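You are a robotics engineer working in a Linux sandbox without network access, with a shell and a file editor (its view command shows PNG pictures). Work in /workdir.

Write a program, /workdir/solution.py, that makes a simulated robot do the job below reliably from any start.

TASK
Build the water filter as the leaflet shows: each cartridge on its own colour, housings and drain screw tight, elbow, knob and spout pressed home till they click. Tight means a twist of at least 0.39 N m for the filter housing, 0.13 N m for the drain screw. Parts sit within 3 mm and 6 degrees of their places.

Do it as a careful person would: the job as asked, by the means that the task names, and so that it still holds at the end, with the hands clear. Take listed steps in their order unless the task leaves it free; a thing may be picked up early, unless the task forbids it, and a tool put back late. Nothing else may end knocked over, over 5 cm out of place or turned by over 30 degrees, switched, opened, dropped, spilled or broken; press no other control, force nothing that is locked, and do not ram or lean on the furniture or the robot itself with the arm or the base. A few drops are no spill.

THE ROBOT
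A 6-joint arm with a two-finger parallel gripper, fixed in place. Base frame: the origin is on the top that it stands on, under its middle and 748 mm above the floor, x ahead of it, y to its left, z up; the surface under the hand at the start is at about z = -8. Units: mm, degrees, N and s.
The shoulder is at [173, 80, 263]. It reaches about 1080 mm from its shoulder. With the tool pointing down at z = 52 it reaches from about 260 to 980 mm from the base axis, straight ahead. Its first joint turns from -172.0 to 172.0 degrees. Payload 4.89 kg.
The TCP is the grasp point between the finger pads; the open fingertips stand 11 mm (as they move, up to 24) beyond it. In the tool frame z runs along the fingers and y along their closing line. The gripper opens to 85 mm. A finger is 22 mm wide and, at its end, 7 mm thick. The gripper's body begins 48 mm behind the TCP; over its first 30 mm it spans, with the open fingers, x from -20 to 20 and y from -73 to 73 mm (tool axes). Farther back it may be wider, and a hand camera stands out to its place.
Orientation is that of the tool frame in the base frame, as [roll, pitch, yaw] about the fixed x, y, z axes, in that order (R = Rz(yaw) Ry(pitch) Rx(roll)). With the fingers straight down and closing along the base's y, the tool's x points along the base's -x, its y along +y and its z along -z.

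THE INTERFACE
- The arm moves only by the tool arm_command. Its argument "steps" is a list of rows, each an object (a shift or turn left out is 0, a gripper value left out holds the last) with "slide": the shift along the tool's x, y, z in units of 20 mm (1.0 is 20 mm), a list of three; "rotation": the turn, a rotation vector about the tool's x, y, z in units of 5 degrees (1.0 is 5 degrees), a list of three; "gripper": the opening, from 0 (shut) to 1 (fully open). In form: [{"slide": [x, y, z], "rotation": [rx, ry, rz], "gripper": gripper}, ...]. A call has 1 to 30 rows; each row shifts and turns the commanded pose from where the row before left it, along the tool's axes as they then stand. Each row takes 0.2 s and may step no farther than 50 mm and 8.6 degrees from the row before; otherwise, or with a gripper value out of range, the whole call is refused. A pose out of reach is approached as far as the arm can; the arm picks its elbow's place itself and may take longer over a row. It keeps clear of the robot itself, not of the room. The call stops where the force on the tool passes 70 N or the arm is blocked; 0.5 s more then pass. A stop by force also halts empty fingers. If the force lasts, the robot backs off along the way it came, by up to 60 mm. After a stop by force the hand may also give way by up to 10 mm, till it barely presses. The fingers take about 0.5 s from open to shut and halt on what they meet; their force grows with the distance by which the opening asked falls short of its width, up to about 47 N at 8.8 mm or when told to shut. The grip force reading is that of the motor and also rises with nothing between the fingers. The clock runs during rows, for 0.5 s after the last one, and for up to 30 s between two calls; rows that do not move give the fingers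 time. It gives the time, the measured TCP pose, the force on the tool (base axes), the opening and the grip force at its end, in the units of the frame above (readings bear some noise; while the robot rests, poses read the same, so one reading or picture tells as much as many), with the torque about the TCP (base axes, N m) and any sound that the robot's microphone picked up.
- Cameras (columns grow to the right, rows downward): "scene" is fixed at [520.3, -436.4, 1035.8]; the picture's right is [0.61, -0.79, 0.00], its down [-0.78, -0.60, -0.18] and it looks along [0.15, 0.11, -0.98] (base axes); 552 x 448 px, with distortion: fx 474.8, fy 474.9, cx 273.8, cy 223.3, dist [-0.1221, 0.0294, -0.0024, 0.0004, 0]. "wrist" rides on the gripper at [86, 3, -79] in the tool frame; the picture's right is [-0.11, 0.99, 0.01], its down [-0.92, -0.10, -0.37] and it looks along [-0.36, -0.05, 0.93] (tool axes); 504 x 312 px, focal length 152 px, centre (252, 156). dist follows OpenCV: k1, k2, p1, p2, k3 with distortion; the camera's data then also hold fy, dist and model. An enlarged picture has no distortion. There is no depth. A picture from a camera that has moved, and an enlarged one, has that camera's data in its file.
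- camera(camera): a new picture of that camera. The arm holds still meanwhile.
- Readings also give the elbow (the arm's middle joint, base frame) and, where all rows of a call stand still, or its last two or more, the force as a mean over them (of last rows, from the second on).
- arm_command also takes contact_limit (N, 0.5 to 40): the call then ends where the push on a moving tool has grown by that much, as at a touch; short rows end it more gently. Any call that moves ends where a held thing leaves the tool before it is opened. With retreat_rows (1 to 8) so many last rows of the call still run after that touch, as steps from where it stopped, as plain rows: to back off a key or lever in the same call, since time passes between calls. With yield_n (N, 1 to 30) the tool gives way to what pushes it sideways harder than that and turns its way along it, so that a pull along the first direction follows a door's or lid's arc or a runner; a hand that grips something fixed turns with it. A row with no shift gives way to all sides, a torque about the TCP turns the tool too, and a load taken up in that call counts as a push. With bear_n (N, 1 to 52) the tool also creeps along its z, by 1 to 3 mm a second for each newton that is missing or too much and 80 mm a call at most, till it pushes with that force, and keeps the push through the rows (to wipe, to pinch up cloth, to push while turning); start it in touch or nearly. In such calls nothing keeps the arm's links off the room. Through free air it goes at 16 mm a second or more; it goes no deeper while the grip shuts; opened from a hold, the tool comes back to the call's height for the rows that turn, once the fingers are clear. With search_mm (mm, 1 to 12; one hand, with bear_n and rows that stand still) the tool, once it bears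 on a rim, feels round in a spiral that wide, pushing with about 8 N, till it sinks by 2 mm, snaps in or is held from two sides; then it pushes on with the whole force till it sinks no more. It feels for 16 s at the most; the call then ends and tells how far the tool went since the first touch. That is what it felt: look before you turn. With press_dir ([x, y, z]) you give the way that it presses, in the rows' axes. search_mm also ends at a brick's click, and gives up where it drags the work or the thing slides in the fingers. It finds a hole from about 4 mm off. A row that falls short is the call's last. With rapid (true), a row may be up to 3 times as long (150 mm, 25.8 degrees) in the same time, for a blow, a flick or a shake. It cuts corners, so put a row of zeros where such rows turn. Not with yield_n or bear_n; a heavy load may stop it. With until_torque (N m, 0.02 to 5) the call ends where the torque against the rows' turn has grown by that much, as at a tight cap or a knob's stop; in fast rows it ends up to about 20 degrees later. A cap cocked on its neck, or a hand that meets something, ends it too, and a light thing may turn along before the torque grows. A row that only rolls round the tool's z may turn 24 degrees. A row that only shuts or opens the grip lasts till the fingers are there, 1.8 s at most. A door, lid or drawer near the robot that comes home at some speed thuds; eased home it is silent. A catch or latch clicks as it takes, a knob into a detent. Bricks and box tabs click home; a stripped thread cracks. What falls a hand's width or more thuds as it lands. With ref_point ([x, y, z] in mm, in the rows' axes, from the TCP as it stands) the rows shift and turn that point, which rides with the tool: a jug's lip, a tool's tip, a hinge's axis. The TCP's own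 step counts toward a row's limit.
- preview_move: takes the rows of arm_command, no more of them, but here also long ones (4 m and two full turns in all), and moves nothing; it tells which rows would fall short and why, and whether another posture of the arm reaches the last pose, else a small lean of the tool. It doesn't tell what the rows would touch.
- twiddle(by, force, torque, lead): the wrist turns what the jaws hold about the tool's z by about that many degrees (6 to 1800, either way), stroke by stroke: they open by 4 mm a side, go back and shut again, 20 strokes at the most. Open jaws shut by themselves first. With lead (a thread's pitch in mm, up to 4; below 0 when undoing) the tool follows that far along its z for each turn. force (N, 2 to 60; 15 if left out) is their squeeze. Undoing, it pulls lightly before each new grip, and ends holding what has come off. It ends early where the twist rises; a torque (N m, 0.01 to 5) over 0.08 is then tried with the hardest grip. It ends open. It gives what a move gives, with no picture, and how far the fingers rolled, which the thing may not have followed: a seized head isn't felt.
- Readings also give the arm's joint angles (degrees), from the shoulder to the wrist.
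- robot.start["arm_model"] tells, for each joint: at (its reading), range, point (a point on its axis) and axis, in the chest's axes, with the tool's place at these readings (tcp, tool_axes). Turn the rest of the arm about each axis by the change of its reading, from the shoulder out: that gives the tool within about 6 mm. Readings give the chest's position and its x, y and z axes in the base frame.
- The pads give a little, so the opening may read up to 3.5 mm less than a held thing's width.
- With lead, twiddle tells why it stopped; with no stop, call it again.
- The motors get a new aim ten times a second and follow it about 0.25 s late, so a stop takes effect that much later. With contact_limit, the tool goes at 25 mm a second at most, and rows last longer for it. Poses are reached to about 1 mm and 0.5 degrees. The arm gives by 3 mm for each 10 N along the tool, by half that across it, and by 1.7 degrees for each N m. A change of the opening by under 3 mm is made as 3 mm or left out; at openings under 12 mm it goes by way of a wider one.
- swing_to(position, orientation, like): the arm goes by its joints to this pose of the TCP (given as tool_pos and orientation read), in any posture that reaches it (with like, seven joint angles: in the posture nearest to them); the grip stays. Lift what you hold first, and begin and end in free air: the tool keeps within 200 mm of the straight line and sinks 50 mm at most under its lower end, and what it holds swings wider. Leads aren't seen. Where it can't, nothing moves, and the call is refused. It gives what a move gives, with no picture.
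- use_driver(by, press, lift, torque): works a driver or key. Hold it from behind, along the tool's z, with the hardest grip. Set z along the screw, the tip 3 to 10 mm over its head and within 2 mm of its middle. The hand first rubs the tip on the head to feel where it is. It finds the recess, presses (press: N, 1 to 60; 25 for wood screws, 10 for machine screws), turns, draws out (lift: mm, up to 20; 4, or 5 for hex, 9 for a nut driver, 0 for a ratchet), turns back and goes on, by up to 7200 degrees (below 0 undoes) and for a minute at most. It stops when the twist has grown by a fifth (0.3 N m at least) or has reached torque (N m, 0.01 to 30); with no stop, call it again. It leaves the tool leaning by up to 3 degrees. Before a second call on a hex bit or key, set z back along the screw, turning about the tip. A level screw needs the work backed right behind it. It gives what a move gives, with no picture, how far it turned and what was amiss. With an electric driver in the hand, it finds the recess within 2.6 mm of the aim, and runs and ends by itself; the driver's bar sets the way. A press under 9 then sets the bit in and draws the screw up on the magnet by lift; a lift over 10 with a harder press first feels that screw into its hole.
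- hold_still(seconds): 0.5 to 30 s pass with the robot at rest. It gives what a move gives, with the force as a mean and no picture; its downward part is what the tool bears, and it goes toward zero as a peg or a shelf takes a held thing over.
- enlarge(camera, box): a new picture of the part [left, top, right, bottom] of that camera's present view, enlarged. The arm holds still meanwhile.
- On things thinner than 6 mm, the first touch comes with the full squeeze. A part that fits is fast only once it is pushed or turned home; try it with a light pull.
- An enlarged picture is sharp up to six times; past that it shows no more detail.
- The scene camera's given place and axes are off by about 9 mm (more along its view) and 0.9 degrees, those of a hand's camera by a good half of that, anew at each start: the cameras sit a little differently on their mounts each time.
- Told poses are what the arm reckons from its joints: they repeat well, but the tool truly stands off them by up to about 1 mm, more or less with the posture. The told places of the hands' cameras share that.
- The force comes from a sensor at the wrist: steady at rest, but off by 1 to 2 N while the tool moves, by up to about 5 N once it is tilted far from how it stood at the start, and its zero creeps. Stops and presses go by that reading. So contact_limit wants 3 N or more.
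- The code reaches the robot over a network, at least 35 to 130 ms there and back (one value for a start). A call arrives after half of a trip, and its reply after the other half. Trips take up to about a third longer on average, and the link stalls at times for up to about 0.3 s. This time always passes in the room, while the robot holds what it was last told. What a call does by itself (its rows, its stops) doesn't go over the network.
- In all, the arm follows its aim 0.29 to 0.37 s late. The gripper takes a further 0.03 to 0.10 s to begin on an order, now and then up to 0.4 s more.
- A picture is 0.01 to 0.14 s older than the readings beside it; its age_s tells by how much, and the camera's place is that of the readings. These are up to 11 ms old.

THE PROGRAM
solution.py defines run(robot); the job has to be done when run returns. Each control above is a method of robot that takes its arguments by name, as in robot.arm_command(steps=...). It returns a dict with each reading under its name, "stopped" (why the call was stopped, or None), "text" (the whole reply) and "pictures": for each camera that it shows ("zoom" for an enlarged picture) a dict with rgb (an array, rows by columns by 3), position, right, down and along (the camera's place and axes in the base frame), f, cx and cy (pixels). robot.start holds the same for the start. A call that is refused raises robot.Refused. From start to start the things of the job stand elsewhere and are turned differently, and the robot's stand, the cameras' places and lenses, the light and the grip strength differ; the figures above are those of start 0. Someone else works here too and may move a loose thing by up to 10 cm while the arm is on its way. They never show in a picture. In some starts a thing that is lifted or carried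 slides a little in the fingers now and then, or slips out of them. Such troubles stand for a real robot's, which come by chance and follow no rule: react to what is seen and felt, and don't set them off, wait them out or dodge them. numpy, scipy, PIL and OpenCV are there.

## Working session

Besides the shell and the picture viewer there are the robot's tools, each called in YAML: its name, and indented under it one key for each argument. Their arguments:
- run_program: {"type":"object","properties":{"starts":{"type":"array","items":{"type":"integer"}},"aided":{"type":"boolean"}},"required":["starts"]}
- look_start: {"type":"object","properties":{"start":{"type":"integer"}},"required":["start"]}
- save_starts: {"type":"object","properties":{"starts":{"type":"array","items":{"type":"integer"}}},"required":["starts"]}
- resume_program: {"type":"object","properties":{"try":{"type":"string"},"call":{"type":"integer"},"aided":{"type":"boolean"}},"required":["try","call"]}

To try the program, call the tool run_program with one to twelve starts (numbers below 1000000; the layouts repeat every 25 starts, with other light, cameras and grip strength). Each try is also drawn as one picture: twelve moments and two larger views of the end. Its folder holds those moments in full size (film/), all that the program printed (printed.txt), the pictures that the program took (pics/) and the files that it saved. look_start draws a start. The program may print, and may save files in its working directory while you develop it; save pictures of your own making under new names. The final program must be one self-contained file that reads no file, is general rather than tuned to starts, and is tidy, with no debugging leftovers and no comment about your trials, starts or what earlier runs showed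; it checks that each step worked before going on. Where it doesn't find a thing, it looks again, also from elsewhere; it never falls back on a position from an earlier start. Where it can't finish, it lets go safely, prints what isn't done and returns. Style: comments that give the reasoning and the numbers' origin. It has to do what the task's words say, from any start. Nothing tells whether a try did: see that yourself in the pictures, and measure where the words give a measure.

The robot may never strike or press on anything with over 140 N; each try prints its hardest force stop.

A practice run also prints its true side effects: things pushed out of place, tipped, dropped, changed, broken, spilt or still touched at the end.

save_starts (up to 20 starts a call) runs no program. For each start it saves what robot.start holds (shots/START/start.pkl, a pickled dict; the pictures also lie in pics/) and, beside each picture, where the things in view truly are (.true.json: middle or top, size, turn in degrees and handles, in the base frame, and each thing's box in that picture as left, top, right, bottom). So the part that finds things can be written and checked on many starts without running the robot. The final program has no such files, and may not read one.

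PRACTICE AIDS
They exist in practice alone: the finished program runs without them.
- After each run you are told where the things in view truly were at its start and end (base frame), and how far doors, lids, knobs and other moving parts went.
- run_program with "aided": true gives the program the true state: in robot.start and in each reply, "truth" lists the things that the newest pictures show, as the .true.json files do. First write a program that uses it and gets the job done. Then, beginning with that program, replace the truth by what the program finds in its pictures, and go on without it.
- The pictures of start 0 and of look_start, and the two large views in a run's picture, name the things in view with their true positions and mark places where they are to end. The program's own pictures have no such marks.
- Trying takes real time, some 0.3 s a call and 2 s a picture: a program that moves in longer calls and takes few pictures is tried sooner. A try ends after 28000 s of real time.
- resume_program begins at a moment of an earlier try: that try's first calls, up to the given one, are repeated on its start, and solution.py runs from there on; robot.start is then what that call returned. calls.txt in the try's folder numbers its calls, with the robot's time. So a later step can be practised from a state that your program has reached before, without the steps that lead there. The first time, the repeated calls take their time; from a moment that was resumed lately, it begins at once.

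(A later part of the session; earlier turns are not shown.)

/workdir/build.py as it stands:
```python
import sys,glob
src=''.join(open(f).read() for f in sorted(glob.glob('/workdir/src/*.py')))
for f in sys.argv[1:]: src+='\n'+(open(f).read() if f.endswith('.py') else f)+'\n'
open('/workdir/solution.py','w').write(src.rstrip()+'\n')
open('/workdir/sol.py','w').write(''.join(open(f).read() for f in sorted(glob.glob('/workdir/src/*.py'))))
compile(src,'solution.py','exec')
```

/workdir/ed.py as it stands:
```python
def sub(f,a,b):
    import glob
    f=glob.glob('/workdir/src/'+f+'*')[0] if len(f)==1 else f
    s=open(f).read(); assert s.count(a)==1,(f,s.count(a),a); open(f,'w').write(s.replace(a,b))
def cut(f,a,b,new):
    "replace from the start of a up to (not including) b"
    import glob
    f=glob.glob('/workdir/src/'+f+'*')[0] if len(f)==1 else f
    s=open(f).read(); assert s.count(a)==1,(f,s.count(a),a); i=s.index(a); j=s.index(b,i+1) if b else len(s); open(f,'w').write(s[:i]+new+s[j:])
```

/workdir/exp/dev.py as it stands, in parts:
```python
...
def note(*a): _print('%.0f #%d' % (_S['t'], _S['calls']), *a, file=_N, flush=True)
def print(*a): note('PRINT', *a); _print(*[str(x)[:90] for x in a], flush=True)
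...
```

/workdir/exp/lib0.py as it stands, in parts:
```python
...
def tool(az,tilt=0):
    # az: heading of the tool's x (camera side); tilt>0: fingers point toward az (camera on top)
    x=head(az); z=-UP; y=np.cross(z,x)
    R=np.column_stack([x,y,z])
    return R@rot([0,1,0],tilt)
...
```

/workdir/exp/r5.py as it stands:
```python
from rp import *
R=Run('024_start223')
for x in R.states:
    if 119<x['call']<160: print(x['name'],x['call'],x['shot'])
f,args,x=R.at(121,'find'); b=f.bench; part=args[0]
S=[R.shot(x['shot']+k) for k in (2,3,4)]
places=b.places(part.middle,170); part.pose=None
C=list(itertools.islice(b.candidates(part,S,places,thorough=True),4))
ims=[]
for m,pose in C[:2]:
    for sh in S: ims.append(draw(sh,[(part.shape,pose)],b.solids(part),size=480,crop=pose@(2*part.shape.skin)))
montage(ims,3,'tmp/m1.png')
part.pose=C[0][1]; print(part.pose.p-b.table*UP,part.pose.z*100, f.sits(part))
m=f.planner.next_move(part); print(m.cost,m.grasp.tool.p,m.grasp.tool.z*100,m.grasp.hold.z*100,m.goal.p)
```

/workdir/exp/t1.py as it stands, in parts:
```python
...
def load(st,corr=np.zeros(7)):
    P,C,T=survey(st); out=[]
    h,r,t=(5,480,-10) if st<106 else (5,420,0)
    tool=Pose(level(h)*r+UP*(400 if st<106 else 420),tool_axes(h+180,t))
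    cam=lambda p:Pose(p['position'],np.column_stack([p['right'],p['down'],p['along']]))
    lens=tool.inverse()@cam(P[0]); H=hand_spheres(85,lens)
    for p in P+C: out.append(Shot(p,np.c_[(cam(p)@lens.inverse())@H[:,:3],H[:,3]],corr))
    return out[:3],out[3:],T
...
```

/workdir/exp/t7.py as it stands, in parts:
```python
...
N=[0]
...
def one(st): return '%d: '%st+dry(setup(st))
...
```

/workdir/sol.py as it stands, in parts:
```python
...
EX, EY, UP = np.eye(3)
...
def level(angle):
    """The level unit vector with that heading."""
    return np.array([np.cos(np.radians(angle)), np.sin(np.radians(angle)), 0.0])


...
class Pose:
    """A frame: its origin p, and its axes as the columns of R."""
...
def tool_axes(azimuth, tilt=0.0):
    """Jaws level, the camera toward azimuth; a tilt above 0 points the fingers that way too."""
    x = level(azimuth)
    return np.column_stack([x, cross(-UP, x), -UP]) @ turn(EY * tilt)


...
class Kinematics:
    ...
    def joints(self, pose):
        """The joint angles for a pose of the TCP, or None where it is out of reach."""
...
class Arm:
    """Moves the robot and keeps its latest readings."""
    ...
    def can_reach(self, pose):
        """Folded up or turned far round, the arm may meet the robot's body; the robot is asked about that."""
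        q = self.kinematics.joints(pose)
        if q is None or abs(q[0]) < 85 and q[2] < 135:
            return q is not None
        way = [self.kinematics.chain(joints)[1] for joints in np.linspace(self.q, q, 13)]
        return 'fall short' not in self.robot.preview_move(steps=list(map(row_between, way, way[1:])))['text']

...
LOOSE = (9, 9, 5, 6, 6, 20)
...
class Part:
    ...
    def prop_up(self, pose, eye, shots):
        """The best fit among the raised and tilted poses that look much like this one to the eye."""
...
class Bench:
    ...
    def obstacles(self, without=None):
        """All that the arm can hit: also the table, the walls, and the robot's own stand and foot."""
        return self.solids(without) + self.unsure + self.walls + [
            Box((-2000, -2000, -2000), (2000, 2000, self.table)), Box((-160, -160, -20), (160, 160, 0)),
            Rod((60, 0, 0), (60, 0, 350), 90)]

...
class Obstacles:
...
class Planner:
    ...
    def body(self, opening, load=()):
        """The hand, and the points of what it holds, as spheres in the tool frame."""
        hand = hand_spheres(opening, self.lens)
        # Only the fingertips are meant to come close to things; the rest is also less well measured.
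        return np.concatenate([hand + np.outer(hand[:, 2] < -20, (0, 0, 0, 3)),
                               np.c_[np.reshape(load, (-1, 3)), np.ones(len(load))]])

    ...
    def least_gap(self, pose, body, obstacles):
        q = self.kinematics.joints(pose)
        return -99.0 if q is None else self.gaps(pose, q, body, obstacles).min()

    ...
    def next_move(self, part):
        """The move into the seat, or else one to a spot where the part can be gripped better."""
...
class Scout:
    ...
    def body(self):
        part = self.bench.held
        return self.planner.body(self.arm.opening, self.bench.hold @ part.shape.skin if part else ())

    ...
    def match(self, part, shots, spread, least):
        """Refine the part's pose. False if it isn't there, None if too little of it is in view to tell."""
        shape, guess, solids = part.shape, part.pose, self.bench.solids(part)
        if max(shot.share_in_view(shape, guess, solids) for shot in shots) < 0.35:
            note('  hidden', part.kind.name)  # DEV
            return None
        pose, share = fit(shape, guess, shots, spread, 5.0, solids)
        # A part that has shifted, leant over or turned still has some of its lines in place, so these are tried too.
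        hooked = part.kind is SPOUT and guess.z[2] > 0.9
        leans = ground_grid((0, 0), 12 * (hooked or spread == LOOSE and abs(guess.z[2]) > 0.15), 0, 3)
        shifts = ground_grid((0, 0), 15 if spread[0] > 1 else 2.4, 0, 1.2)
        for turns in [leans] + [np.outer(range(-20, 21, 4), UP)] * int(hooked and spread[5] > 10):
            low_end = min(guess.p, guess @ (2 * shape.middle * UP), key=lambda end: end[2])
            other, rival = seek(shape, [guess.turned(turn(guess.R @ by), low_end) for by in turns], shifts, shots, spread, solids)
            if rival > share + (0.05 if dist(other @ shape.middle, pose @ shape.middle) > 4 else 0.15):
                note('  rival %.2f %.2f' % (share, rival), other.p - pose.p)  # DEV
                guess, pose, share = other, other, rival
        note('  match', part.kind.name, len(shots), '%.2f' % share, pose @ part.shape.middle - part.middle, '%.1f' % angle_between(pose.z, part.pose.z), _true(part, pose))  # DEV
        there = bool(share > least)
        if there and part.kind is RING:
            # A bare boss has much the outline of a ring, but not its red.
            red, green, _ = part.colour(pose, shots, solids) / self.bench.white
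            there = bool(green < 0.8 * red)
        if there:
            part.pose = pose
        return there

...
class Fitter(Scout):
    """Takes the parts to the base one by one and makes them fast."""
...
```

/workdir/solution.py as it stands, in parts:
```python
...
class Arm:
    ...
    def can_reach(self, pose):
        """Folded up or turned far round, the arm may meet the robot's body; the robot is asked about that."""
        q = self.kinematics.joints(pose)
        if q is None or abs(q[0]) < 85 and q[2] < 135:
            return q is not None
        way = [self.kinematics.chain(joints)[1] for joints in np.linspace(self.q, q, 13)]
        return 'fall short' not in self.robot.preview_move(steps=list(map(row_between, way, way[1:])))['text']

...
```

View /workdir/tmp/m1.png

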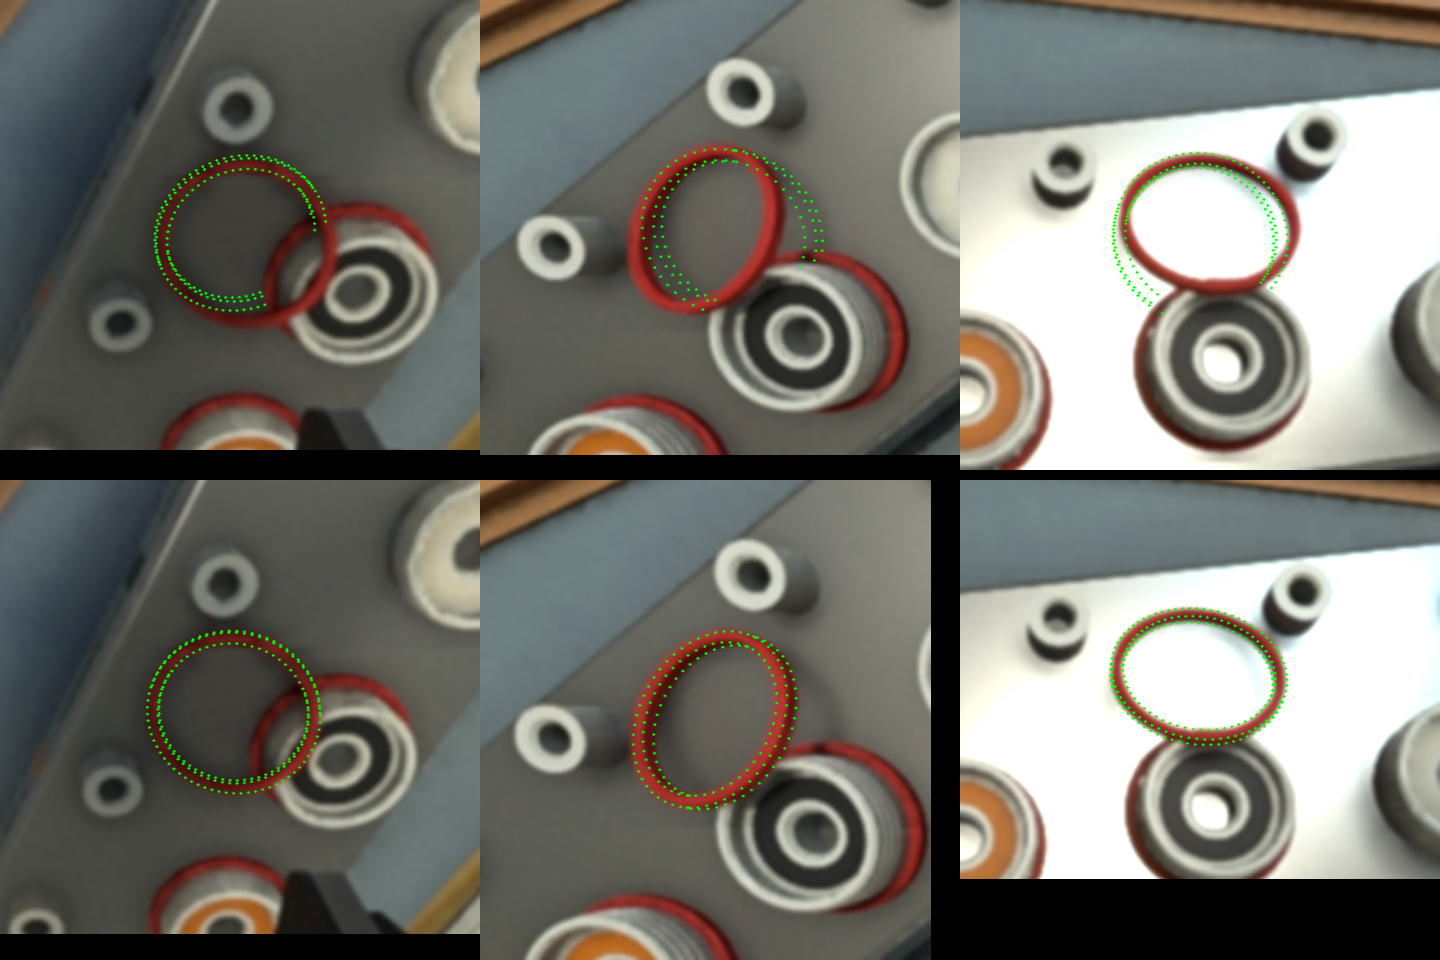

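```bash
cd /workdir && export OMP_NUM_THREADS=1 OPENBLAS_NUM_THREADS=1 && cat > tmp/p3.py <<'EOF'
from ed import *
sub('h','''        note('  match', part.kind.name''','''        if spread == LOOSE and least < share < 0.6:
            other, rival = part.prop_up(pose, shots[0].eye, shots)
            if rival > share + 0.15:
                note('  propped %.2f %.2f' % (share, rival), other.p - pose.p)  # DEV
                pose, share = other, rival
        note('  match', part.kind.name''')
EOF
python3 - < tmp/p3.py && python3 build.py exp/dev.py; cat >> exp/r5.py <<'EOF'
import time; t=time.time()
part.pose=C[0][1]; print(f.match(part,S[:2],LOOSE,0.3),time.time()-t,part.pose.z*100)
m=f.planner.next_move(part); print(m.cost,m.grasp.tool.p,m.grasp.tool.z*100,m.grasp.hold.z*100,m.goal.p)
EOF
python3 exp/r5.py | tail -5; timeout 500 python3 exp/t7.py
```

```text
13.257077860133084 [ 679.2 -191.1   54.8] [-29.6  17.1 -94. ] [ 34.1  -0.  -94. ] [642.4 -75.6  46.4]
  propped 0.54 0.71 [-0.6  0.2  6.7]
  match seal ring 2 0.71 [-1.7 -0.6  9.6] 25.6 
True 1.066685438156128 [-26.1 -34.4  90.2]
7.409398905960897 [ 665.4 -148.    64.4] [ 28.2  19.4 -94. ] [  7.7 -13.6 -98.8] [642.4 -75.6  46.4]
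200: |ring -21/0>-17/-0 c2/8 7s |ring -24/0>-19/-0 c7/12 4s |elbo 106/-10>-48/38 c7/36 |elbo 42/-10>74/-10 c2/7 |spou 34/-40>-103/-44 c9/35 [] total 40s previews 96
201: |ring -15/0>-9/0 c5/10 7s |ring -17/0>-16/0 c6/12 5s |hous -156/30>-18/-60 c34/37 |elbo -28/-20>-23/-20 c8/79 (table) 9s |elbo -23/40>-44/-50 c12/45 |elbo 53/-20>-28/-20 c6/11 [] total 48s previews 468
202: |ring 5/0>-6/0 c3/8 6s |ring -10/0>-8/-0 c6/11 5s |knob -11/0>-28/0 c3/6 (table) |elbo -134/30>-31/-60 c14/47 |elbo 65/-20>-8/-20 c6/11 [] total 36s previews 147
203: |ring -28/0>-11/0 c7/12 6s |ring -37/0>-15/0 c7/12 4s |elbo 1/-30>-35/-30 c38/116 (table) |elbo -34/50>-73/-40 c13/51 |elbo -156/-10>-102/-10 c6/38 |elbo -11/20>53/20 c3/7 [] total 40s previews 220
204: |ring -22/0>-18/0 c6/11 6s |ring -6/0>-21/0 c5/10 5s |tube -12/-10>-20/-10 c1/3 4s |elbo -140/40>-37/-50 c19/53 |elbo 60/-20>-25/-20 c6/12 [] total 40s previews 274
205: |ring -0/0>-13/-0 c6/12 6s |ring -4/0>-20/0 c6/12 4s |tube -17/0>-15/0 c1/2 6s |elbo -51/-10>-23/-10 c36/110 (table) 10s |elbo 66/30>-47/-60 c14/47 5s |elbo 50/-30>-24/-30 c8/12 [] total 55s previews 1374
206: |ring -0/0>-12/0 c5/11 6s |ring -1/0>-15/0 c7/12 4s |elbo 86/30>-20/30 c9/83 (table) |elbo -21/-40>135/50 c12/48 |elbo 52/-20>-20/-20 c6/11 [] total 35s previews 321
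207: |ring -31/0>-12/0 c3/8 5s |hous 39/0>-14/-0 c3/42 (table) 6s |elbo -2/-20>-15/-20 c8/81 (table) |elbo -15/-40>-61/50 c12/47 |elbo 33/30>-37/30 c7/11 [] total 38s previews 803
208: |ring -6/0>-16/0 c5/11 6s |tube -4/0>-14/0 c1/2 4s |hous -106/-30>-104/60 c17/27 |hous 42/30>-21/30 c7/43 (table) 4s |elbo -14/50>-65/-40 c14/54 |elbo 32/20>115/20 c6/38 |elbo 26/20>79/20 c3/8 [] total 42s previews 1082
209: |ring -22/0>-20/-0 c4/10 6s |tube -10/0>-7/0 c1/2 5s |hous 8/10>-15/10 c4/40 (table) 5s |elbo -89/20>-14/20 c17/92 (table) 5s |elbo -103/50>-20/-40 c13/47 |elbo 77/-30>-12/-30 c8/13 [] total 43s previews 671
210: |ring -4/0>-15/0 c6/12 5s |ring -3/0>-16/0 c7/13 4s |elbo -8/-20>-24/-20 c14/89 (table) |elbo 65/50>-13/-40 c13/48 |elbo 84/-30>-8/-30 c8/13 [] total 35s previews 1736
211: |ring -1/0>-11/0 c7/12 5s |hous 40/10>-12/10 c4/39 (table) 6s |elbo -9/-10>-11/-10 c8/81 (table) |elbo -11/40>-48/-50 c12/46 |elbo 49/-20>-40/-20 c6/11 [] total 37s previews 451
214: |ring -1/0>-13/-0 c4/9 5s |hous 17/20>-18/20 c5/40 (table) 4s |elbo 47/20>-17/20 c8/84 (table) |elbo -18/-40>-53/50 c12/50 |elbo 42/-10>111/-10 c5/37 |elbo 20/-10>75/-10 c2/7 [] total 36s previews 667
215: |ring -6/0>-19/-0 c7/13 5s |hous -166/30>-9/-60 c28/32 |scre -9/-30>-13/-30 c26/65 (table) |elbo -12/-40>-51/50 c12/49 |elbo -135/20>-66/20 c7/37 |elbo 23/-10>67/-10 c2/7 [] total 30s previews 1004
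217: |ring -34/0>-15/0 c5/11 5s |tube -8/0>-17/-0 c1/2 5s |hous -44/-30>70/60 c23/28 |elbo 16/30>-83/-60 c30/90 7s |elbo -165/0>9/-0 c6/36 |elbo -82/-10>-112/-10 c3/9 [] total 44s previews 1289
222: |ring -8/0>-16/0 c7/12 5s |knob -34/0>-25/-0 c16/19 (table) |elbo -63/40>-45/-50 c13/46 |elbo 52/-20>-23/-20 c6/12 [] total 30s previews 347
```

```bash
cd /workdir && export OMP_NUM_THREADS=1 OPENBLAS_NUM_THREADS=1 && cut -c1-200 runs/026_start0/printed.txt | head -60; cat > exp/t9.py <<'EOF'
from t7 import *
import traceback
Q=[]; old=Arm.can_reach
def cr(s,pose):
    n=N[0]; r=old(s,pose)
    if N[0]>n: Q.append((s.kinematics.joints(pose),sys._getframe(2).f_code.co_name))
    return r
Arm.can_reach=cr
print(one(int(sys.argv[1])))
q=np.array([x[0] for x in Q]); print(collections.Counter(x[1] for x in Q)); print(np.percentile(q,[0,10,50,90,100],axis=0)); print(len({tuple(x[:4]//6) for x in q}))
EOF
python3 exp/t9.py 210 & python3 exp/t9.py 205; wait
```

```text
{'stopped': None, 'text': 'every row is in reach', 'every row is in reach': '', 'truth': [{'name': 'filter base', 'centre': [732.0, -354.0, 17.0], 'size': [283.0, 141.0, 50.0], 'yaw': -43.0, 'tilt': 0
{'stopped': None, 'text': 'every row is in reach', 'every row is in reach': '', 'truth': [{'name': 'filter base', 'centre': [732.0, -354.0, 17.0], 'size': [283.0, 141.0, 50.0], 'yaw': -43.0, 'tilt': 0
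{'stopped': None, 'text': 'every row is in reach', 'every row is in reach': '', 'truth': [{'name': 'filter base', 'centre': [732.0, -354.0, 17.0], 'size': [283.0, 141.0, 50.0], 'yaw': -43.0, 'tilt': 0
{'stopped': None, 'text': 'every row is in reach', 'every row is in reach': '', 'truth': [{'name': 'filter base', 'centre': [732.0, -354.0, 17.0], 'size': [283.0, 141.0, 50.0], 'yaw': -43.0, 'tilt': 0
{'stopped': None, 'text': 'every row is in reach', 'every row is in reach': '', 'truth': [{'name': 'filter base', 'centre': [732.0, -354.0, 17.0], 'size': [283.0, 141.0, 50.0], 'yaw': -43.0, 'tilt': 0
{'stopped': None, 'text': "would fall short: row 28, 29, 30 (row 28: the arm would meet the robot's body; short by 4.0 mm and 1.0 degrees; no clear posture reaches the last pose from here; it does wit
210: |ring -4/0>-15/0 c6/12 6s |ring -3/0>-16/0 c7/13 4s |tube -9/0>-16/0 c1/2 4s |elbo -8/-20>-24/-20 c14/89 (table) |elbo 65/50>-13/-40 c13/48 |elbo 84/-30>-8/-30 c8/13 [] total 38s previews 1736
Counter({'picks': 1417, 'put_cost': 316, 'transfer': 3})
[[ -84.   -6.  135.  114.   30. -170.]
 [ -63.    1.  136.  142.   66. -127.]
 [ -42.   15.  141.  156.   90.   -3.]
 [ -14.   35.  147.  211.  100.  133.]
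 [  10.   65.  154.  265.  138.  171.]]
309
205: |ring -0/0>-13/-0 c6/12 5s |ring -4/0>-20/0 c6/12 4s |tube -17/0>-15/0 c1/2 6s |elbo -51/-10>-23/-10 c36/110 (table) 11s |elbo 66/30>-47/-60 c14/47 5s |elbo 50/-30>-24/-30 c8/12 [] total 55s previews 1374
Counter({'put_cost': 685, 'picks': 684, 'transfer': 5})
[[ -94.    2.  122.   92.   30. -167.]
 [ -65.    4.  137.  141.   42. -122.]
 [ -40.   23.  141.  170.   81.   -2.]
 [ -21.   50.  147.  242.  110.  118.]
 [  -1.   67.  152.  268.  130.  170.]]
285
```

```bash
cd /workdir && cat > exp/e33.py <<'EOF'
def note(*a): pass
def run(robot):
    import pickle,time
    f=Fitter(robot); arm=f.arm; rng=np.random.default_rng(1); out=[]; t=time.time()
    f.bench.table=-8; obs=Obstacles(f.bench.obstacles()); body=f.body()
    while len(out)<900 and time.time()-t<240:
        p=rng.uniform(200,700)*level(rng.uniform(-100,60))+rng.uniform(20,350)*UP
        pose=Pose(p,tool_axes(rng.uniform(0,360),rng.uniform(-60,60))); q=arm.kinematics.joints(pose)
        if q is None or abs(q[0])<85 and q[2]<135 or f.planner.least_gap(pose,body,obs)<0.5: continue
        out.append((q,p,arm.can_reach(pose)))
    print(len(out),time.time()-t); pickle.dump(out,open('pv.pkl','wb'))
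EOF
python3 build.py exp/e33.py
```

```text
(no output)
```

run_program:
  starts: [0]
  aided: true

```text
start 0: the program ran to its end; ended at 92 s after 900 calls; force stops 0; side effects: none; picture: runs/029_start0/film.png
truly, at the start (base frame, mm): filter base middle [732.0, -354.0, 17.0], turned -43.0 degrees; seal ring middle [530.0, -347.0, 7.0], turned 141.0 degrees; core tube middle [856.0, -679.0, 52.0], turned -34.0 degrees; sediment cartridge middle [529.0, -32.0, 40.0], turned -97.0 degrees; seal ring middle [577.0, -432.0, 7.0], turned 115.0 degrees; core tube middle [900.0, -621.0, 52.0], turned 95.0 degrees; carbon cartridge middle [466.0, -232.0, 40.0], turned 50.0 degrees; seal ring middle [634.0, -506.0, 7.0], turned 124.0 degrees; core tube middle [945.0, -563.0, 52.0], turned -8.0 degrees; resin cartridge middle [671.0, -160.0, 40.0], turned -80.0 degrees; filter housing middle [594.0, -202.0, 22.0], turned -141.0 degrees; filter housing middle [360.0, -251.0, 21.0], turned -91.0 degrees; filter housing middle [807.0, -218.0, 22.0], turned 110.0 degrees; inlet elbow middle [666.0, -592.0, 0.0], turned 105.0 degrees; drain screw middle [491.0, -467.0, 5.0], turned -41.0 degrees; flow knob middle [593.0, -673.0, 7.0], turned 101.0 degrees
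truly, at the end (base frame, mm): filter base middle [732.0, -354.0, 17.0], turned -43.0 degrees; seal ring middle [530.0, -347.0, 7.0], turned 141.0 degrees; core tube middle [856.0, -679.0, 52.0], turned -34.0 degrees; sediment cartridge middle [529.0, -32.0, 40.0], turned -97.0 degrees; seal ring middle [577.0, -432.0, 7.0], turned 115.0 degrees; core tube middle [900.0, -621.0, 52.0], turned 95.0 degrees; carbon cartridge middle [466.0, -232.0, 40.0], turned 50.0 degrees; seal ring middle [634.0, -506.0, 7.0], turned 124.0 degrees; core tube middle [945.0, -563.0, 52.0], turned -8.0 degrees; resin cartridge middle [671.0, -160.0, 40.0], turned -80.0 degrees; filter housing middle [594.0, -202.0, 22.0], turned -141.0 degrees; filter housing middle [360.0, -251.0, 21.0], turned -91.0 degrees; filter housing middle [807.0, -218.0, 22.0], turned 110.0 degrees; inlet elbow middle [666.0, -592.0, 0.0], turned 105.0 degrees; drain screw middle [491.0, -467.0, 5.0], turned -41.0 degrees; flow knob middle [593.0, -673.0, 7.0], turned 101.0 degrees
900 103.20436573028564
```

```bash
cd /workdir && python3 -c "
import pickle,numpy as np
np.set_printoptions(precision=0,suppress=True,linewidth=200)
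O=pickle.load(open('runs/029_start0/pv.pkl','rb'))
B=[o for o in O if not o[2]]; print(len(B))
q=np.array([o[0] for o in B]); print(np.percentile(q,[0,5,50,95,100],axis=0))
A=np.array([o[0] for o in O]); ok=np.array([o[2] for o in O])
for lo in range(-170,60,15):
    print(lo,[ '%d/%d'%((m&~ok).sum(),m.sum()) for q3 in (0,120,135,140,145,150) for m in [(A[:,0]>=lo)&(A[:,0]<lo+15)&(A[:,2]>=q3)&(A[:,2]<{0:120,120:135,150:999}.get(q3,q3+5))]])
for o in sorted(B,key=lambda o:-o[0][0])[:12]: print(o[0],o[1])
"
```

```text
208
[[-166.  -59.   85.   47.   36. -171.]
 [-144.  -48.   95.   70.   45. -162.]
 [-120.    4.  136.  118.   81.   -3.]
 [  46.   41.  155.  200.  121.  150.]
 [  79.   66.  159.  262.  145.  169.]]
-170 ['0/0', '0/0', '2/2', '0/0', '0/0', '2/2']
-155 ['1/1', '4/4', '0/0', '2/2', '2/2', '5/6']
-140 ['11/13', '15/15', '9/9', '6/6', '6/6', '12/13']
-125 ['34/56', '29/33', '5/6', '4/5', '7/9', '9/10']
-110 ['0/87', '4/51', '1/16', '0/11', '0/14', '1/10']
-95 ['0/53', '0/19', '1/11', '1/12', '3/14', '2/13']
-80 ['0/0', '0/0', '0/14', '0/13', '1/13', '3/11']
-65 ['0/0', '0/0', '0/14', '2/17', '0/5', '0/7']
-50 ['0/0', '0/0', '0/16', '0/10', '1/12', '1/12']
-35 ['0/0', '0/0', '0/14', '0/10', '0/9', '1/10']
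-20 ['0/0', '0/0', '1/16', '0/13', '0/10', '1/7']
-5 ['0/0', '0/0', '0/19', '1/16', '0/5', '2/11']
10 ['0/0', '0/0', '0/11', '0/8', '0/7', '1/7']
25 ['0/0', '0/0', '0/16', '2/10', '0/6', '1/8']
40 ['0/0', '0/0', '1/6', '1/5', '2/5', '2/2']
55 ['0/0', '0/0', '1/4', '2/5', '1/3', '1/1']
[ 79. -45. 150. 112. 143.  80.] [155. 181. 334.]
[ 66. -43. 143. 102. 133. -93.] [171. 171. 333.]
[ 65. -18. 142. 116. 119. 108.] [153. 242. 221.]
[ 64. -44. 149. 104. 125. -90.] [144. 162. 272.]
[ 64. -23. 138. 106. 133. 102.] [202. 223. 302.]
[ 57. -42. 151. 129. 132.  61.] [217. 188. 316.]
[ 54. -53. 147. 106. 119.  66.] [161. 167. 307.]
[  54.  -33.  141.  122.  112. -125.] [198. 265. 307.]
[ 53.  49. 156. 260. 117.  18.] [276. 327. 141.]
[  52.  -26.  147.  130.  101. -130.] [173. 280. 227.]
[  48.  -28.  135.  119.  111. -121.] [239. 270. 324.]
[  41.  -42.  157.  127.   99. -143.] [160. 214. 198.]
```

```bash
cd /workdir && python3 -c "
import pickle,numpy as np
np.set_printoptions(precision=0,suppress=True,linewidth=200)
O=pickle.load(open('runs/029_start0/pv.pkl','rb'))
B=[o for o in O if not o[2] and o[0][0]>-108 and o[0][1]>-25]
for o in sorted(B,key=lambda o:-o[0][0]): print(o[0],o[1])
"
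```

```text
[ 65. -18. 142. 116. 119. 108.] [153. 242. 221.]
[ 64. -23. 138. 106. 133. 102.] [202. 223. 302.]
[ 53.  49. 156. 260. 117.  18.] [276. 327. 141.]
[ 34. -25. 140. 116.  88.  83.] [207. 273. 237.]
[ -44.   66.  148.  261.  122. -154.] [ 345. -264.   44.]
[-49.  18. 150. 128. 128. -36.] [ 155. -134.   75.]
[-59. -20. 144.  70.  68.  15.] [283.  67. 233.]
[-62.  -8. 140.  74.  75.   9.] [276.  17. 212.]
[-73.  46. 151. 199. 140.  88.] [  97. -294.   29.]
[-75.  29. 148. 143. 133. -46.] [  83. -211.   41.]
[-79.  22. 154. 164. 119. 114.] [ 121. -229.   39.]
[-80.  21. 159. 168. 110. 122.] [ 144. -193.   24.]
[-83.  10. 147. 128. 102. -20.] [ 165. -183.   64.]
[-83.  50. 146. 237.  56. 147.] [ 376. -388.   70.]
[ -94.   64.  149.  262.  106. -166.] [  99. -412.   42.]
[-94.  18. 141. 125. 134. 133.] [   6. -259.  103.]
[-100.   58.  138.  246.   93.    2.] [  90. -517.   33.]
[-101.  -18.  135.   63.   86.    3.] [ 195. -111.  267.]
[-107.   18.  159.  127.   77. -170.] [228. -92.  48.]
```

```bash
cd /workdir && python3 - <<'EOF'
from ed import *
sub('b','abs(q[0]) < 85 and q[2] < 135','abs(q[0]) < 95 and q[2] < 139')
EOF
python3 build.py exp/dev.py && rm -rf tmp/src_030 && cp -r src tmp/src_030; python3 -m pyflakes solution.py 2>&1 | head; df -h /workdir | tail -1
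```

```text
python3.13: No module named pyflakes
/dev/vda        252G  3.7G   78G   5% /
```

run_program:
  starts: [211,218,219,223,222,224,226,227]
  aided: true

```text
start 211: the program ran to its end; ended at 1448 s after 1140 calls; force stops 0; side effects: none; picture: runs/030_start211/film.png
truly, at the start (base frame, mm): filter base middle [754.0, -206.0, 20.0], turned -52.0 degrees; seal ring middle [573.0, -250.0, 9.0], turned 143.0 degrees; core tube middle [888.0, -490.0, 56.0], turned -90.0 degrees; sediment cartridge middle [876.0, -113.0, 43.0], turned -49.0 degrees; core tube middle [942.0, -438.0, 56.0], turned 159.0 degrees; carbon cartridge middle [557.0, -369.0, 43.0], turned -80.0 degrees; seal ring middle [719.0, -393.0, 9.0], turned 120.0 degrees; core tube middle [997.0, -386.0, 56.0], turned -135.0 degrees; resin cartridge middle [421.0, -124.0, 43.0], turned -106.0 degrees; filter housing middle [639.0, -26.0, 25.0], turned -153.0 degrees; filter housing middle [364.0, -212.0, 24.0], turned -173.0 degrees; filter housing middle [470.0, 66.0, 25.0], turned -34.0 degrees; inlet elbow middle [929.0, -181.0, 3.0], turned 70.0 degrees; drain screw middle [730.0, -468.0, 8.0], turned -41.0 degrees; flow knob middle [686.0, -516.0, 10.0], turned 37.0 degrees; filter spout middle [1052.0, -304.0, 76.0], turned 91.0 degrees
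truly, at the end (base frame, mm): filter base middle [754.0, -206.0, 20.0], turned -52.0 degrees; seal ring middle [776.0, -189.0, 29.0], turned 157.0 degrees; sediment cartridge middle [720.0, -117.0, 89.0], turned -36.0 degrees; seal ring middle [833.0, -260.0, 29.0], turned 149.0 degrees; carbon cartridge middle [776.0, -189.0, 89.0], turned -68.0 degrees; resin cartridge middle [834.0, -261.0, 89.0], turned -94.0 degrees; filter housing middle [776.0, -189.0, 98.0], turned -105.0 degrees; filter housing middle [720.0, -117.0, 98.0], turned -177.0 degrees; filter housing middle [833.0, -260.0, 98.0], turned -14.0 degrees; inlet elbow middle [637.0, -135.0, 48.0], turned -50.0 degrees; drain screw middle [688.0, -200.0, 41.0], turned 3.0 degrees; flow knob middle [745.0, -272.0, 44.0], turned 129.0 degrees; filter spout middle [771.0, -346.0, 104.0], turned -52.0 degrees; pinion gear middle [403.0, -51.0, 3.0], turned -57.0 degrees
housing: it has slipped out of the jaws
elbow: the jaws missed it
The water filter is built.

start 218: the program ran to its end; ended at 1352 s after 2026 calls; force stops 0; side effects: none; picture: runs/030_start218/film.png
truly, at the start (base frame, mm): filter base middle [587.0, -109.0, 22.0], turned -38.0 degrees; seal ring middle [405.0, -142.0, 14.0], turned 124.0 degrees; core tube middle [700.0, -446.0, 54.0], turned -134.0 degrees; sediment cartridge middle [347.0, -3.0, 43.0], turned -64.0 degrees; seal ring middle [480.0, -200.0, 14.0], turned 131.0 degrees; core tube middle [750.0, -400.0, 54.0], turned 137.0 degrees; carbon cartridge middle [617.0, 9.0, 43.0], turned 17.0 degrees; seal ring middle [553.0, -257.0, 14.0], turned 161.0 degrees; core tube middle [800.0, -353.0, 54.0], turned 105.0 degrees; resin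 cartridge middle [387.0, 121.0, 43.0], turned 94.0 degrees; filter housing middle [367.0, -233.0, 26.0], turned -56.0 degrees; filter housing middle [461.0, 55.0, 26.0], turned -37.0 degrees; filter housing middle [344.0, 206.0, 26.0], turned -28.0 degrees; inlet elbow middle [793.0, -158.0, 6.0], turned -35.0 degrees; drain screw middle [515.0, -371.0, 11.0], turned 88.0 degrees; flow knob middle [807.0, -421.0, 13.0], turned -168.0 degrees
truly, at the end (base frame, mm): filter base middle [585.0, -105.0, 22.0], turned -39.0 degrees; seal ring middle [537.0, -33.0, 30.0], turned 152.0 degrees; sediment cartridge middle [536.0, -34.0, 84.0], turned -63.0 degrees; seal ring middle [665.0, -138.0, 30.0], turned 147.0 degrees; carbon cartridge middle [600.0, -86.0, 84.0], turned 0.0 degrees; seal ring middle [601.0, -86.0, 30.0], turned 172.0 degrees; resin cartridge middle [665.0, -138.0, 84.0], turned 63.0 degrees; filter housing middle [666.0, -138.0, 93.0], turned 9.0 degrees; filter housing middle [601.0, -86.0, 93.0], turned -126.0 degrees; filter housing middle [536.0, -33.0, 93.0], turned 160.0 degrees; inlet elbow middle [467.0, -66.0, 47.0], turned -39.0 degrees; drain screw middle [525.0, -113.0, 41.0], turned 35.0 degrees; flow knob middle [590.0, -166.0, 43.0], turned -129.0 degrees; filter spout middle [628.0, -226.0, 99.0], turned -39.0 degrees; seal rest middle [480.0, -203.0, 5.0], turned -37.0 degrees
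The water filter is built.

start 219: the program ran to its end; ended at 1507 s after 1551 calls; force stops 0; side effects: none; picture: runs/030_start219/film.png
truly, at the start (base frame, mm): filter base middle [616.0, -218.0, 15.0], turned -38.0 degrees; seal ring middle [453.0, -276.0, 7.0], turned -61.0 degrees; core tube middle [777.0, -516.0, 46.0], turned -121.0 degrees; sediment cartridge middle [659.0, -49.0, 35.0], turned 175.0 degrees; seal ring middle [519.0, -338.0, 7.0], turned 129.0 degrees; core tube middle [804.0, -455.0, 46.0], turned 24.0 degrees; carbon cartridge middle [751.0, -173.0, 35.0], turned -32.0 degrees; seal ring middle [595.0, -398.0, 7.0], turned 131.0 degrees; core tube middle [830.0, -393.0, 46.0], turned 105.0 degrees; resin cartridge middle [426.0, -352.0, 35.0], turned -158.0 degrees; filter housing middle [360.0, -149.0, 19.0], turned 147.0 degrees; filter housing middle [215.0, -155.0, 19.0], turned -136.0 degrees; filter housing middle [479.0, -59.0, 19.0], turned 3.0 degrees; inlet elbow middle [856.0, -514.0, -1.0], turned -155.0 degrees; drain screw middle [677.0, -532.0, 4.0], turned 115.0 degrees; flow knob middle [992.0, -376.0, 6.0], turned -12.0 degrees
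truly, at the end (base frame, mm): filter base middle [615.0, -220.0, 15.0], turned -38.0 degrees; seal ring middle [566.0, -152.0, 23.0], turned -45.0 degrees; sediment cartridge middle [567.0, -151.0, 75.0], turned 161.0 degrees; seal ring middle [631.0, -200.0, 23.0], turned 144.0 degrees; carbon cartridge middle [631.0, -200.0, 75.0], turned -63.0 degrees; seal ring middle [695.0, -250.0, 23.0], turned 147.0 degrees; resin cartridge middle [695.0, -250.0, 75.0], turned -129.0 degrees; filter housing middle [631.0, -200.0, 84.0], turned -157.0 degrees; filter housing middle [566.0, -151.0, 84.0], turned -134.0 degrees; filter housing middle [695.0, -250.0, 84.0], turned 2.0 degrees; inlet elbow middle [499.0, -184.0, 39.0], turned -39.0 degrees; drain screw middle [557.0, -229.0, 34.0], turned 28.0 degrees; flow knob middle [621.0, -279.0, 36.0], turned 51.0 degrees; filter spout middle [660.0, -336.0, 90.0], turned -38.0 degrees; seal rest middle [520.0, -335.0, -2.0], turned -41.0 degrees
housing: it is nowhere to be seen
The water filter is built.

start 223: the program ran to its end; ended at 1492 s after 1025 calls; force stops 0; side effects: none; picture: runs/030_start223/film.png
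truly, at the start (base frame, mm): filter base middle [700.0, -149.0, 21.0], turned -35.0 degrees; seal ring middle [550.0, -195.0, 11.0], turned 108.0 degrees; core tube middle [806.0, -440.0, 56.0], turned 53.0 degrees; sediment cartridge middle [460.0, -380.0, 44.0], turned 66.0 degrees; seal ring middle [603.0, -266.0, 11.0], turned 131.0 degrees; core tube middle [853.0, -384.0, 56.0], turned 65.0 degrees; carbon cartridge middle [519.0, -89.0, 44.0], turned -14.0 degrees; seal ring middle [661.0, -329.0, 11.0], turned -57.0 degrees; core tube middle [900.0, -327.0, 56.0], turned 50.0 degrees; resin cartridge middle [565.0, 192.0, 44.0], turned 148.0 degrees; filter housing middle [577.0, 9.0, 25.0], turned -151.0 degrees; filter housing middle [417.0, -10.0, 25.0], turned 137.0 degrees; filter housing middle [376.0, -136.0, 25.0], turned -131.0 degrees; inlet elbow middle [978.0, -381.0, 4.0], turned -116.0 degrees; drain screw middle [862.0, -473.0, 9.0], turned -98.0 degrees; flow knob middle [935.0, -359.0, 11.0], turned -108.0 degrees
truly, at the end (base frame, mm): filter base middle [700.0, -150.0, 21.0], turned -35.0 degrees; seal ring middle [715.0, -127.0, 30.0], turned 123.0 degrees; sediment cartridge middle [642.0, -77.0, 88.0], turned 107.0 degrees; seal ring middle [789.0, -179.0, 30.0], turned 171.0 degrees; carbon cartridge middle [715.0, -128.0, 88.0], turned 30.0 degrees; seal ring middle [642.0, -76.0, 30.0], turned -11.0 degrees; resin cartridge middle [788.0, -178.0, 88.0], turned 115.0 degrees; filter housing middle [788.0, -178.0, 97.0], turned 62.0 degrees; filter housing middle [642.0, -76.0, 97.0], turned -27.0 degrees; filter housing middle [715.0, -127.0, 97.0], turned -44.0 degrees; inlet elbow middle [569.0, -116.0, 48.0], turned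 -35.0 degrees; drain screw middle [636.0, -163.0, 42.0], turned -41.0 degrees; flow knob middle [709.0, -214.0, 44.0], turned 5.0 degrees; filter spout middle [755.0, -276.0, 104.0], turned -35.0 degrees; seal rest middle [605.0, -264.0, 2.0], turned -48.0 degrees
seal ring: the jaws missed it
black cartridge: it has slipped out of the jaws
drain screw: it has slipped out of the jaws
The water filter is built.

start 222: the program ran to its end; ended at 1398 s after 841 calls; force stops 0; side effects: none; picture: runs/030_start222/film.png
truly, at the start (base frame, mm): filter base middle [734.0, -202.0, 21.0], turned -38.0 degrees; seal ring middle [549.0, -233.0, 11.0], turned -22.0 degrees; core tube middle [832.0, -470.0, 55.0], turned 166.0 degrees; sediment cartridge middle [474.0, 47.0, 43.0], turned -109.0 degrees; seal ring middle [616.0, -283.0, 11.0], turned 115.0 degrees; core tube middle [892.0, -430.0, 55.0], turned 115.0 degrees; carbon cartridge middle [611.0, 192.0, 43.0], turned -128.0 degrees; seal ring middle [682.0, -332.0, 11.0], turned 156.0 degrees; core tube middle [953.0, -391.0, 55.0], turned -63.0 degrees; resin cartridge middle [669.0, 32.0, 43.0], turned 119.0 degrees; filter housing middle [389.0, -221.0, 25.0], turned 29.0 degrees; filter housing middle [542.0, -9.0, 25.0], turned -121.0 degrees; filter housing middle [748.0, -55.0, 25.0], turned 146.0 degrees; inlet elbow middle [622.0, -379.0, 4.0], turned -6.0 degrees; filter spout middle [1018.0, -323.0, 75.0], turned 78.0 degrees; spinner lid middle [387.0, 181.0, 10.0], turned -33.0 degrees
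truly, at the end (base frame, mm): filter base middle [734.0, -203.0, 21.0], turned -39.0 degrees; sediment cartridge middle [683.0, -127.0, 87.0], turned -129.0 degrees; seal ring middle [751.0, -182.0, 29.0], turned 109.0 degrees; carbon cartridge middle [751.0, -182.0, 87.0], turned -170.0 degrees; seal ring middle [819.0, -237.0, 29.0], turned 154.0 degrees; resin cartridge middle [819.0, -237.0, 87.0], turned 91.0 degrees; filter housing middle [751.0, -182.0, 96.0], turned 124.0 degrees; filter housing middle [683.0, -127.0, 96.0], turned 102.0 degrees; filter housing middle [819.0, -237.0, 96.0], turned -162.0 degrees; inlet elbow middle [609.0, -161.0, 48.0], turned -38.0 degrees; drain screw middle [671.0, -211.0, 41.0], turned -32.0 degrees; flow knob middle [739.0, -266.0, 44.0], turned 5.0 degrees; filter spout middle [780.0, -330.0, 102.0], turned -38.0 degrees; seal rest middle [614.0, -282.0, 2.0], turned -37.0 degrees
seal ring: no way to grip it
The water filter is built.

start 224: the program ran to its end; ended at 370 s after 257 calls; force stops 0; side effects: none; picture: runs/030_start224/film.png
truly, at the start (base frame, mm): filter base middle [672.0, -302.0, 22.0], turned -54.0 degrees; seal ring middle [490.0, -330.0, 14.0], turned 128.0 degrees; core tube middle [797.0, -616.0, 57.0], turned -144.0 degrees; sediment cartridge middle [671.0, -89.0, 45.0], turned -123.0 degrees; seal ring middle [557.0, -390.0, 14.0], turned -36.0 degrees; core tube middle [844.0, -561.0, 57.0], turned 154.0 degrees; carbon cartridge middle [604.0, 5.0, 45.0], turned -33.0 degrees; seal ring middle [619.0, -458.0, 14.0], turned 141.0 degrees; core tube middle [890.0, -506.0, 57.0], turned -92.0 degrees; resin cartridge middle [422.0, 39.0, 45.0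], turned -104.0 degrees; filter housing middle [308.0, -299.0, 27.0], turned -171.0 degrees; filter housing middle [414.0, -158.0, 27.0], turned -30.0 degrees; filter housing middle [568.0, -137.0, 27.0], turned 24.0 degrees; inlet elbow middle [557.0, -505.0, 6.0], turned -55.0 degrees; drain screw middle [525.0, -448.0, 11.0], turned 41.0 degrees; flow knob middle [672.0, -598.0, 13.0], turned 61.0 degrees
truly, at the end (base frame, mm): filter base middle [672.0, -302.0, 22.0], turned -54.0 degrees; seal ring middle [643.0, -215.0, 41.0], turned 142.0 degrees; core tube middle [750.0, -468.0, 30.0], turned -126.0 degrees; sediment cartridge middle [671.0, -89.0, 45.0], turned -123.0 degrees; seal ring middle [744.0, -357.0, 31.0], turned -23.0 degrees; core tube middle [744.0, -357.0, 84.0], turned 155.0 degrees; carbon cartridge middle [604.0, 5.0, 45.0], turned -33.0 degrees; seal ring middle [694.0, -286.0, 31.0], turned 157.0 degrees; core tube middle [890.0, -506.0, 57.0], turned -92.0 degrees; resin cartridge middle [422.0, 39.0, 45.0], turned -104.0 degrees; filter housing middle [308.0, -299.0, 27.0], turned -171.0 degrees; filter housing middle [414.0, -158.0, 27.0], turned -30.0 degrees; filter housing middle [568.0, -137.0, 27.0], turned 24.0 degrees; inlet elbow middle [557.0, -505.0, 6.0], turned -55.0 degrees; drain screw middle [525.0, -448.0, 11.0], turned 41.0 degrees; flow knob middle [672.0, -598.0, 13.0], turned 61.0 degrees
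core tube: it has slipped out of the jaws
core tube: no way to grip it
core tube: no way to grip it
core tube: no way to grip it
core tube: no way to grip it
core tube: no way to grip it
Not done: core tube, core tube, orange cartridge, black cartridge, white cartridge, housin

start 226: the program ran to its end; ended at 1178 s after 924 calls; force stops 0; side effects: none; picture: runs/030_start226/film.png
truly, at the start (base frame, mm): filter base middle [727.0, -232.0, 25.0], turned -44.0 degrees; seal ring middle [535.0, -253.0, 15.0], turned 120.0 degrees; core tube middle [828.0, -532.0, 61.0], turned -65.0 degrees; sediment cartridge middle [451.0, 22.0, 49.0], turned 61.0 degrees; seal ring middle [598.0, -320.0, 15.0], turned 107.0 degrees; core tube middle [877.0, -476.0, 61.0], turned -152.0 degrees; carbon cartridge middle [542.0, 61.0, 49.0], turned -47.0 degrees; seal ring middle [665.0, -385.0, 15.0], turned -46.0 degrees; core tube middle [927.0, -420.0, 61.0], turned 54.0 degrees; resin cartridge middle [616.0, 18.0, 49.0], turned 133.0 degrees; filter housing middle [352.0, -96.0, 30.0], turned -23.0 degrees; filter housing middle [400.0, -209.0, 30.0], turned -136.0 degrees; filter housing middle [505.0, -107.0, 30.0], turned 121.0 degrees; inlet elbow middle [720.0, -547.0, 8.0], turned 20.0 degrees; drain screw middle [590.0, -468.0, 13.0], turned 108.0 degrees; flow knob middle [521.0, -503.0, 15.0], turned -67.0 degrees
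truly, at the end (base frame, mm): filter base middle [716.0, -236.0, 25.0], turned -59.0 degrees; seal ring middle [693.0, -143.0, 34.0], turned 118.0 degrees; sediment cartridge middle [694.0, -143.0, 94.0], turned 33.0 degrees; seal ring middle [786.0, -300.0, 34.0], turned 107.0 degrees; carbon cartridge middle [740.0, -222.0, 94.0], turned -77.0 degrees; seal ring middle [740.0, -222.0, 34.0], turned -46.0 degrees; resin cartridge middle [787.0, -299.0, 94.0], turned 104.0 degrees; filter housing middle [740.0, -222.0, 103.0], turned -110.0 degrees; filter housing middle [694.0, -143.0, 103.0], turned -142.0 degrees; filter housing middle [787.0, -300.0, 103.0], turned -38.0 degrees; inlet elbow middle [609.0, -150.0, 53.0], turned -59.0 degrees; drain screw middle [651.0, -221.0, 47.0], turned 90.0 degrees; flow knob middle [698.0, -300.0, 49.0], turned 29.0 degrees; filter spout middle [715.0, -377.0, 109.0], turned -58.0 degrees; seal rest middle [595.0, -318.0, 6.0], turned -44.0 degrees
The water filter is built.

start 227: the program ran to its end; ended at 1329 s after 838 calls; force stops 0; side effects: none; picture: runs/030_start227/film.png
truly, at the start (base frame, mm): filter base middle [689.0, -343.0, 18.0], turned -36.0 degrees; seal ring middle [552.0, -420.0, 9.0], turned -39.0 degrees; core tube middle [802.0, -713.0, 53.0], turned 78.0 degrees; sediment cartridge middle [533.0, -253.0, 41.0], turned -103.0 degrees; seal ring middle [629.0, -468.0, 9.0], turned 134.0 degrees; core tube middle [847.0, -655.0, 53.0], turned -171.0 degrees; carbon cartridge middle [519.0, -117.0, 41.0], turned 155.0 degrees; seal ring middle [708.0, -531.0, 9.0], turned 122.0 degrees; core tube middle [893.0, -597.0, 53.0], turned -96.0 degrees; resin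 cartridge middle [346.0, -390.0, 41.0], turned -105.0 degrees; filter housing middle [411.0, -157.0, 23.0], turned -81.0 degrees; filter housing middle [659.0, -138.0, 23.0], turned 127.0 degrees; filter housing middle [602.0, -4.0, 23.0], turned 18.0 degrees; inlet elbow middle [594.0, -566.0, 1.0], turned -87.0 degrees; drain screw middle [872.0, -339.0, 6.0], turned 165.0 degrees; flow knob middle [849.0, -435.0, 8.0], turned 53.0 degrees
truly, at the end (base frame, mm): filter base middle [692.0, -344.0, 18.0], turned -37.0 degrees; seal ring middle [708.0, -321.0, 27.0], turned -23.0 degrees; sediment cartridge middle [637.0, -268.0, 86.0], turned -93.0 degrees; seal ring middle [780.0, -376.0, 27.0], turned 142.0 degrees; carbon cartridge middle [708.0, -322.0, 86.0], turned 150.0 degrees; resin cartridge middle [780.0, -376.0, 86.0], turned -69.0 degrees; filter housing middle [709.0, -322.0, 95.0], turned 77.0 degrees; filter housing middle [637.0, -268.0, 95.0], turned 108.0 degrees; filter housing middle [780.0, -376.0, 95.0], turned -177.0 degrees; inlet elbow middle [563.0, -305.0, 46.0], turned -37.0 degrees; drain screw middle [628.0, -354.0, 39.0], turned -111.0 degrees; flow knob middle [699.0, -409.0, 41.0], turned 6.0 degrees; filter spout middle [743.0, -472.0, 101.0], turned -38.0 degrees
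spout: it doesn't come up
spout: it doesn't come up
spout: it doesn't come up
The water filter is built.
```

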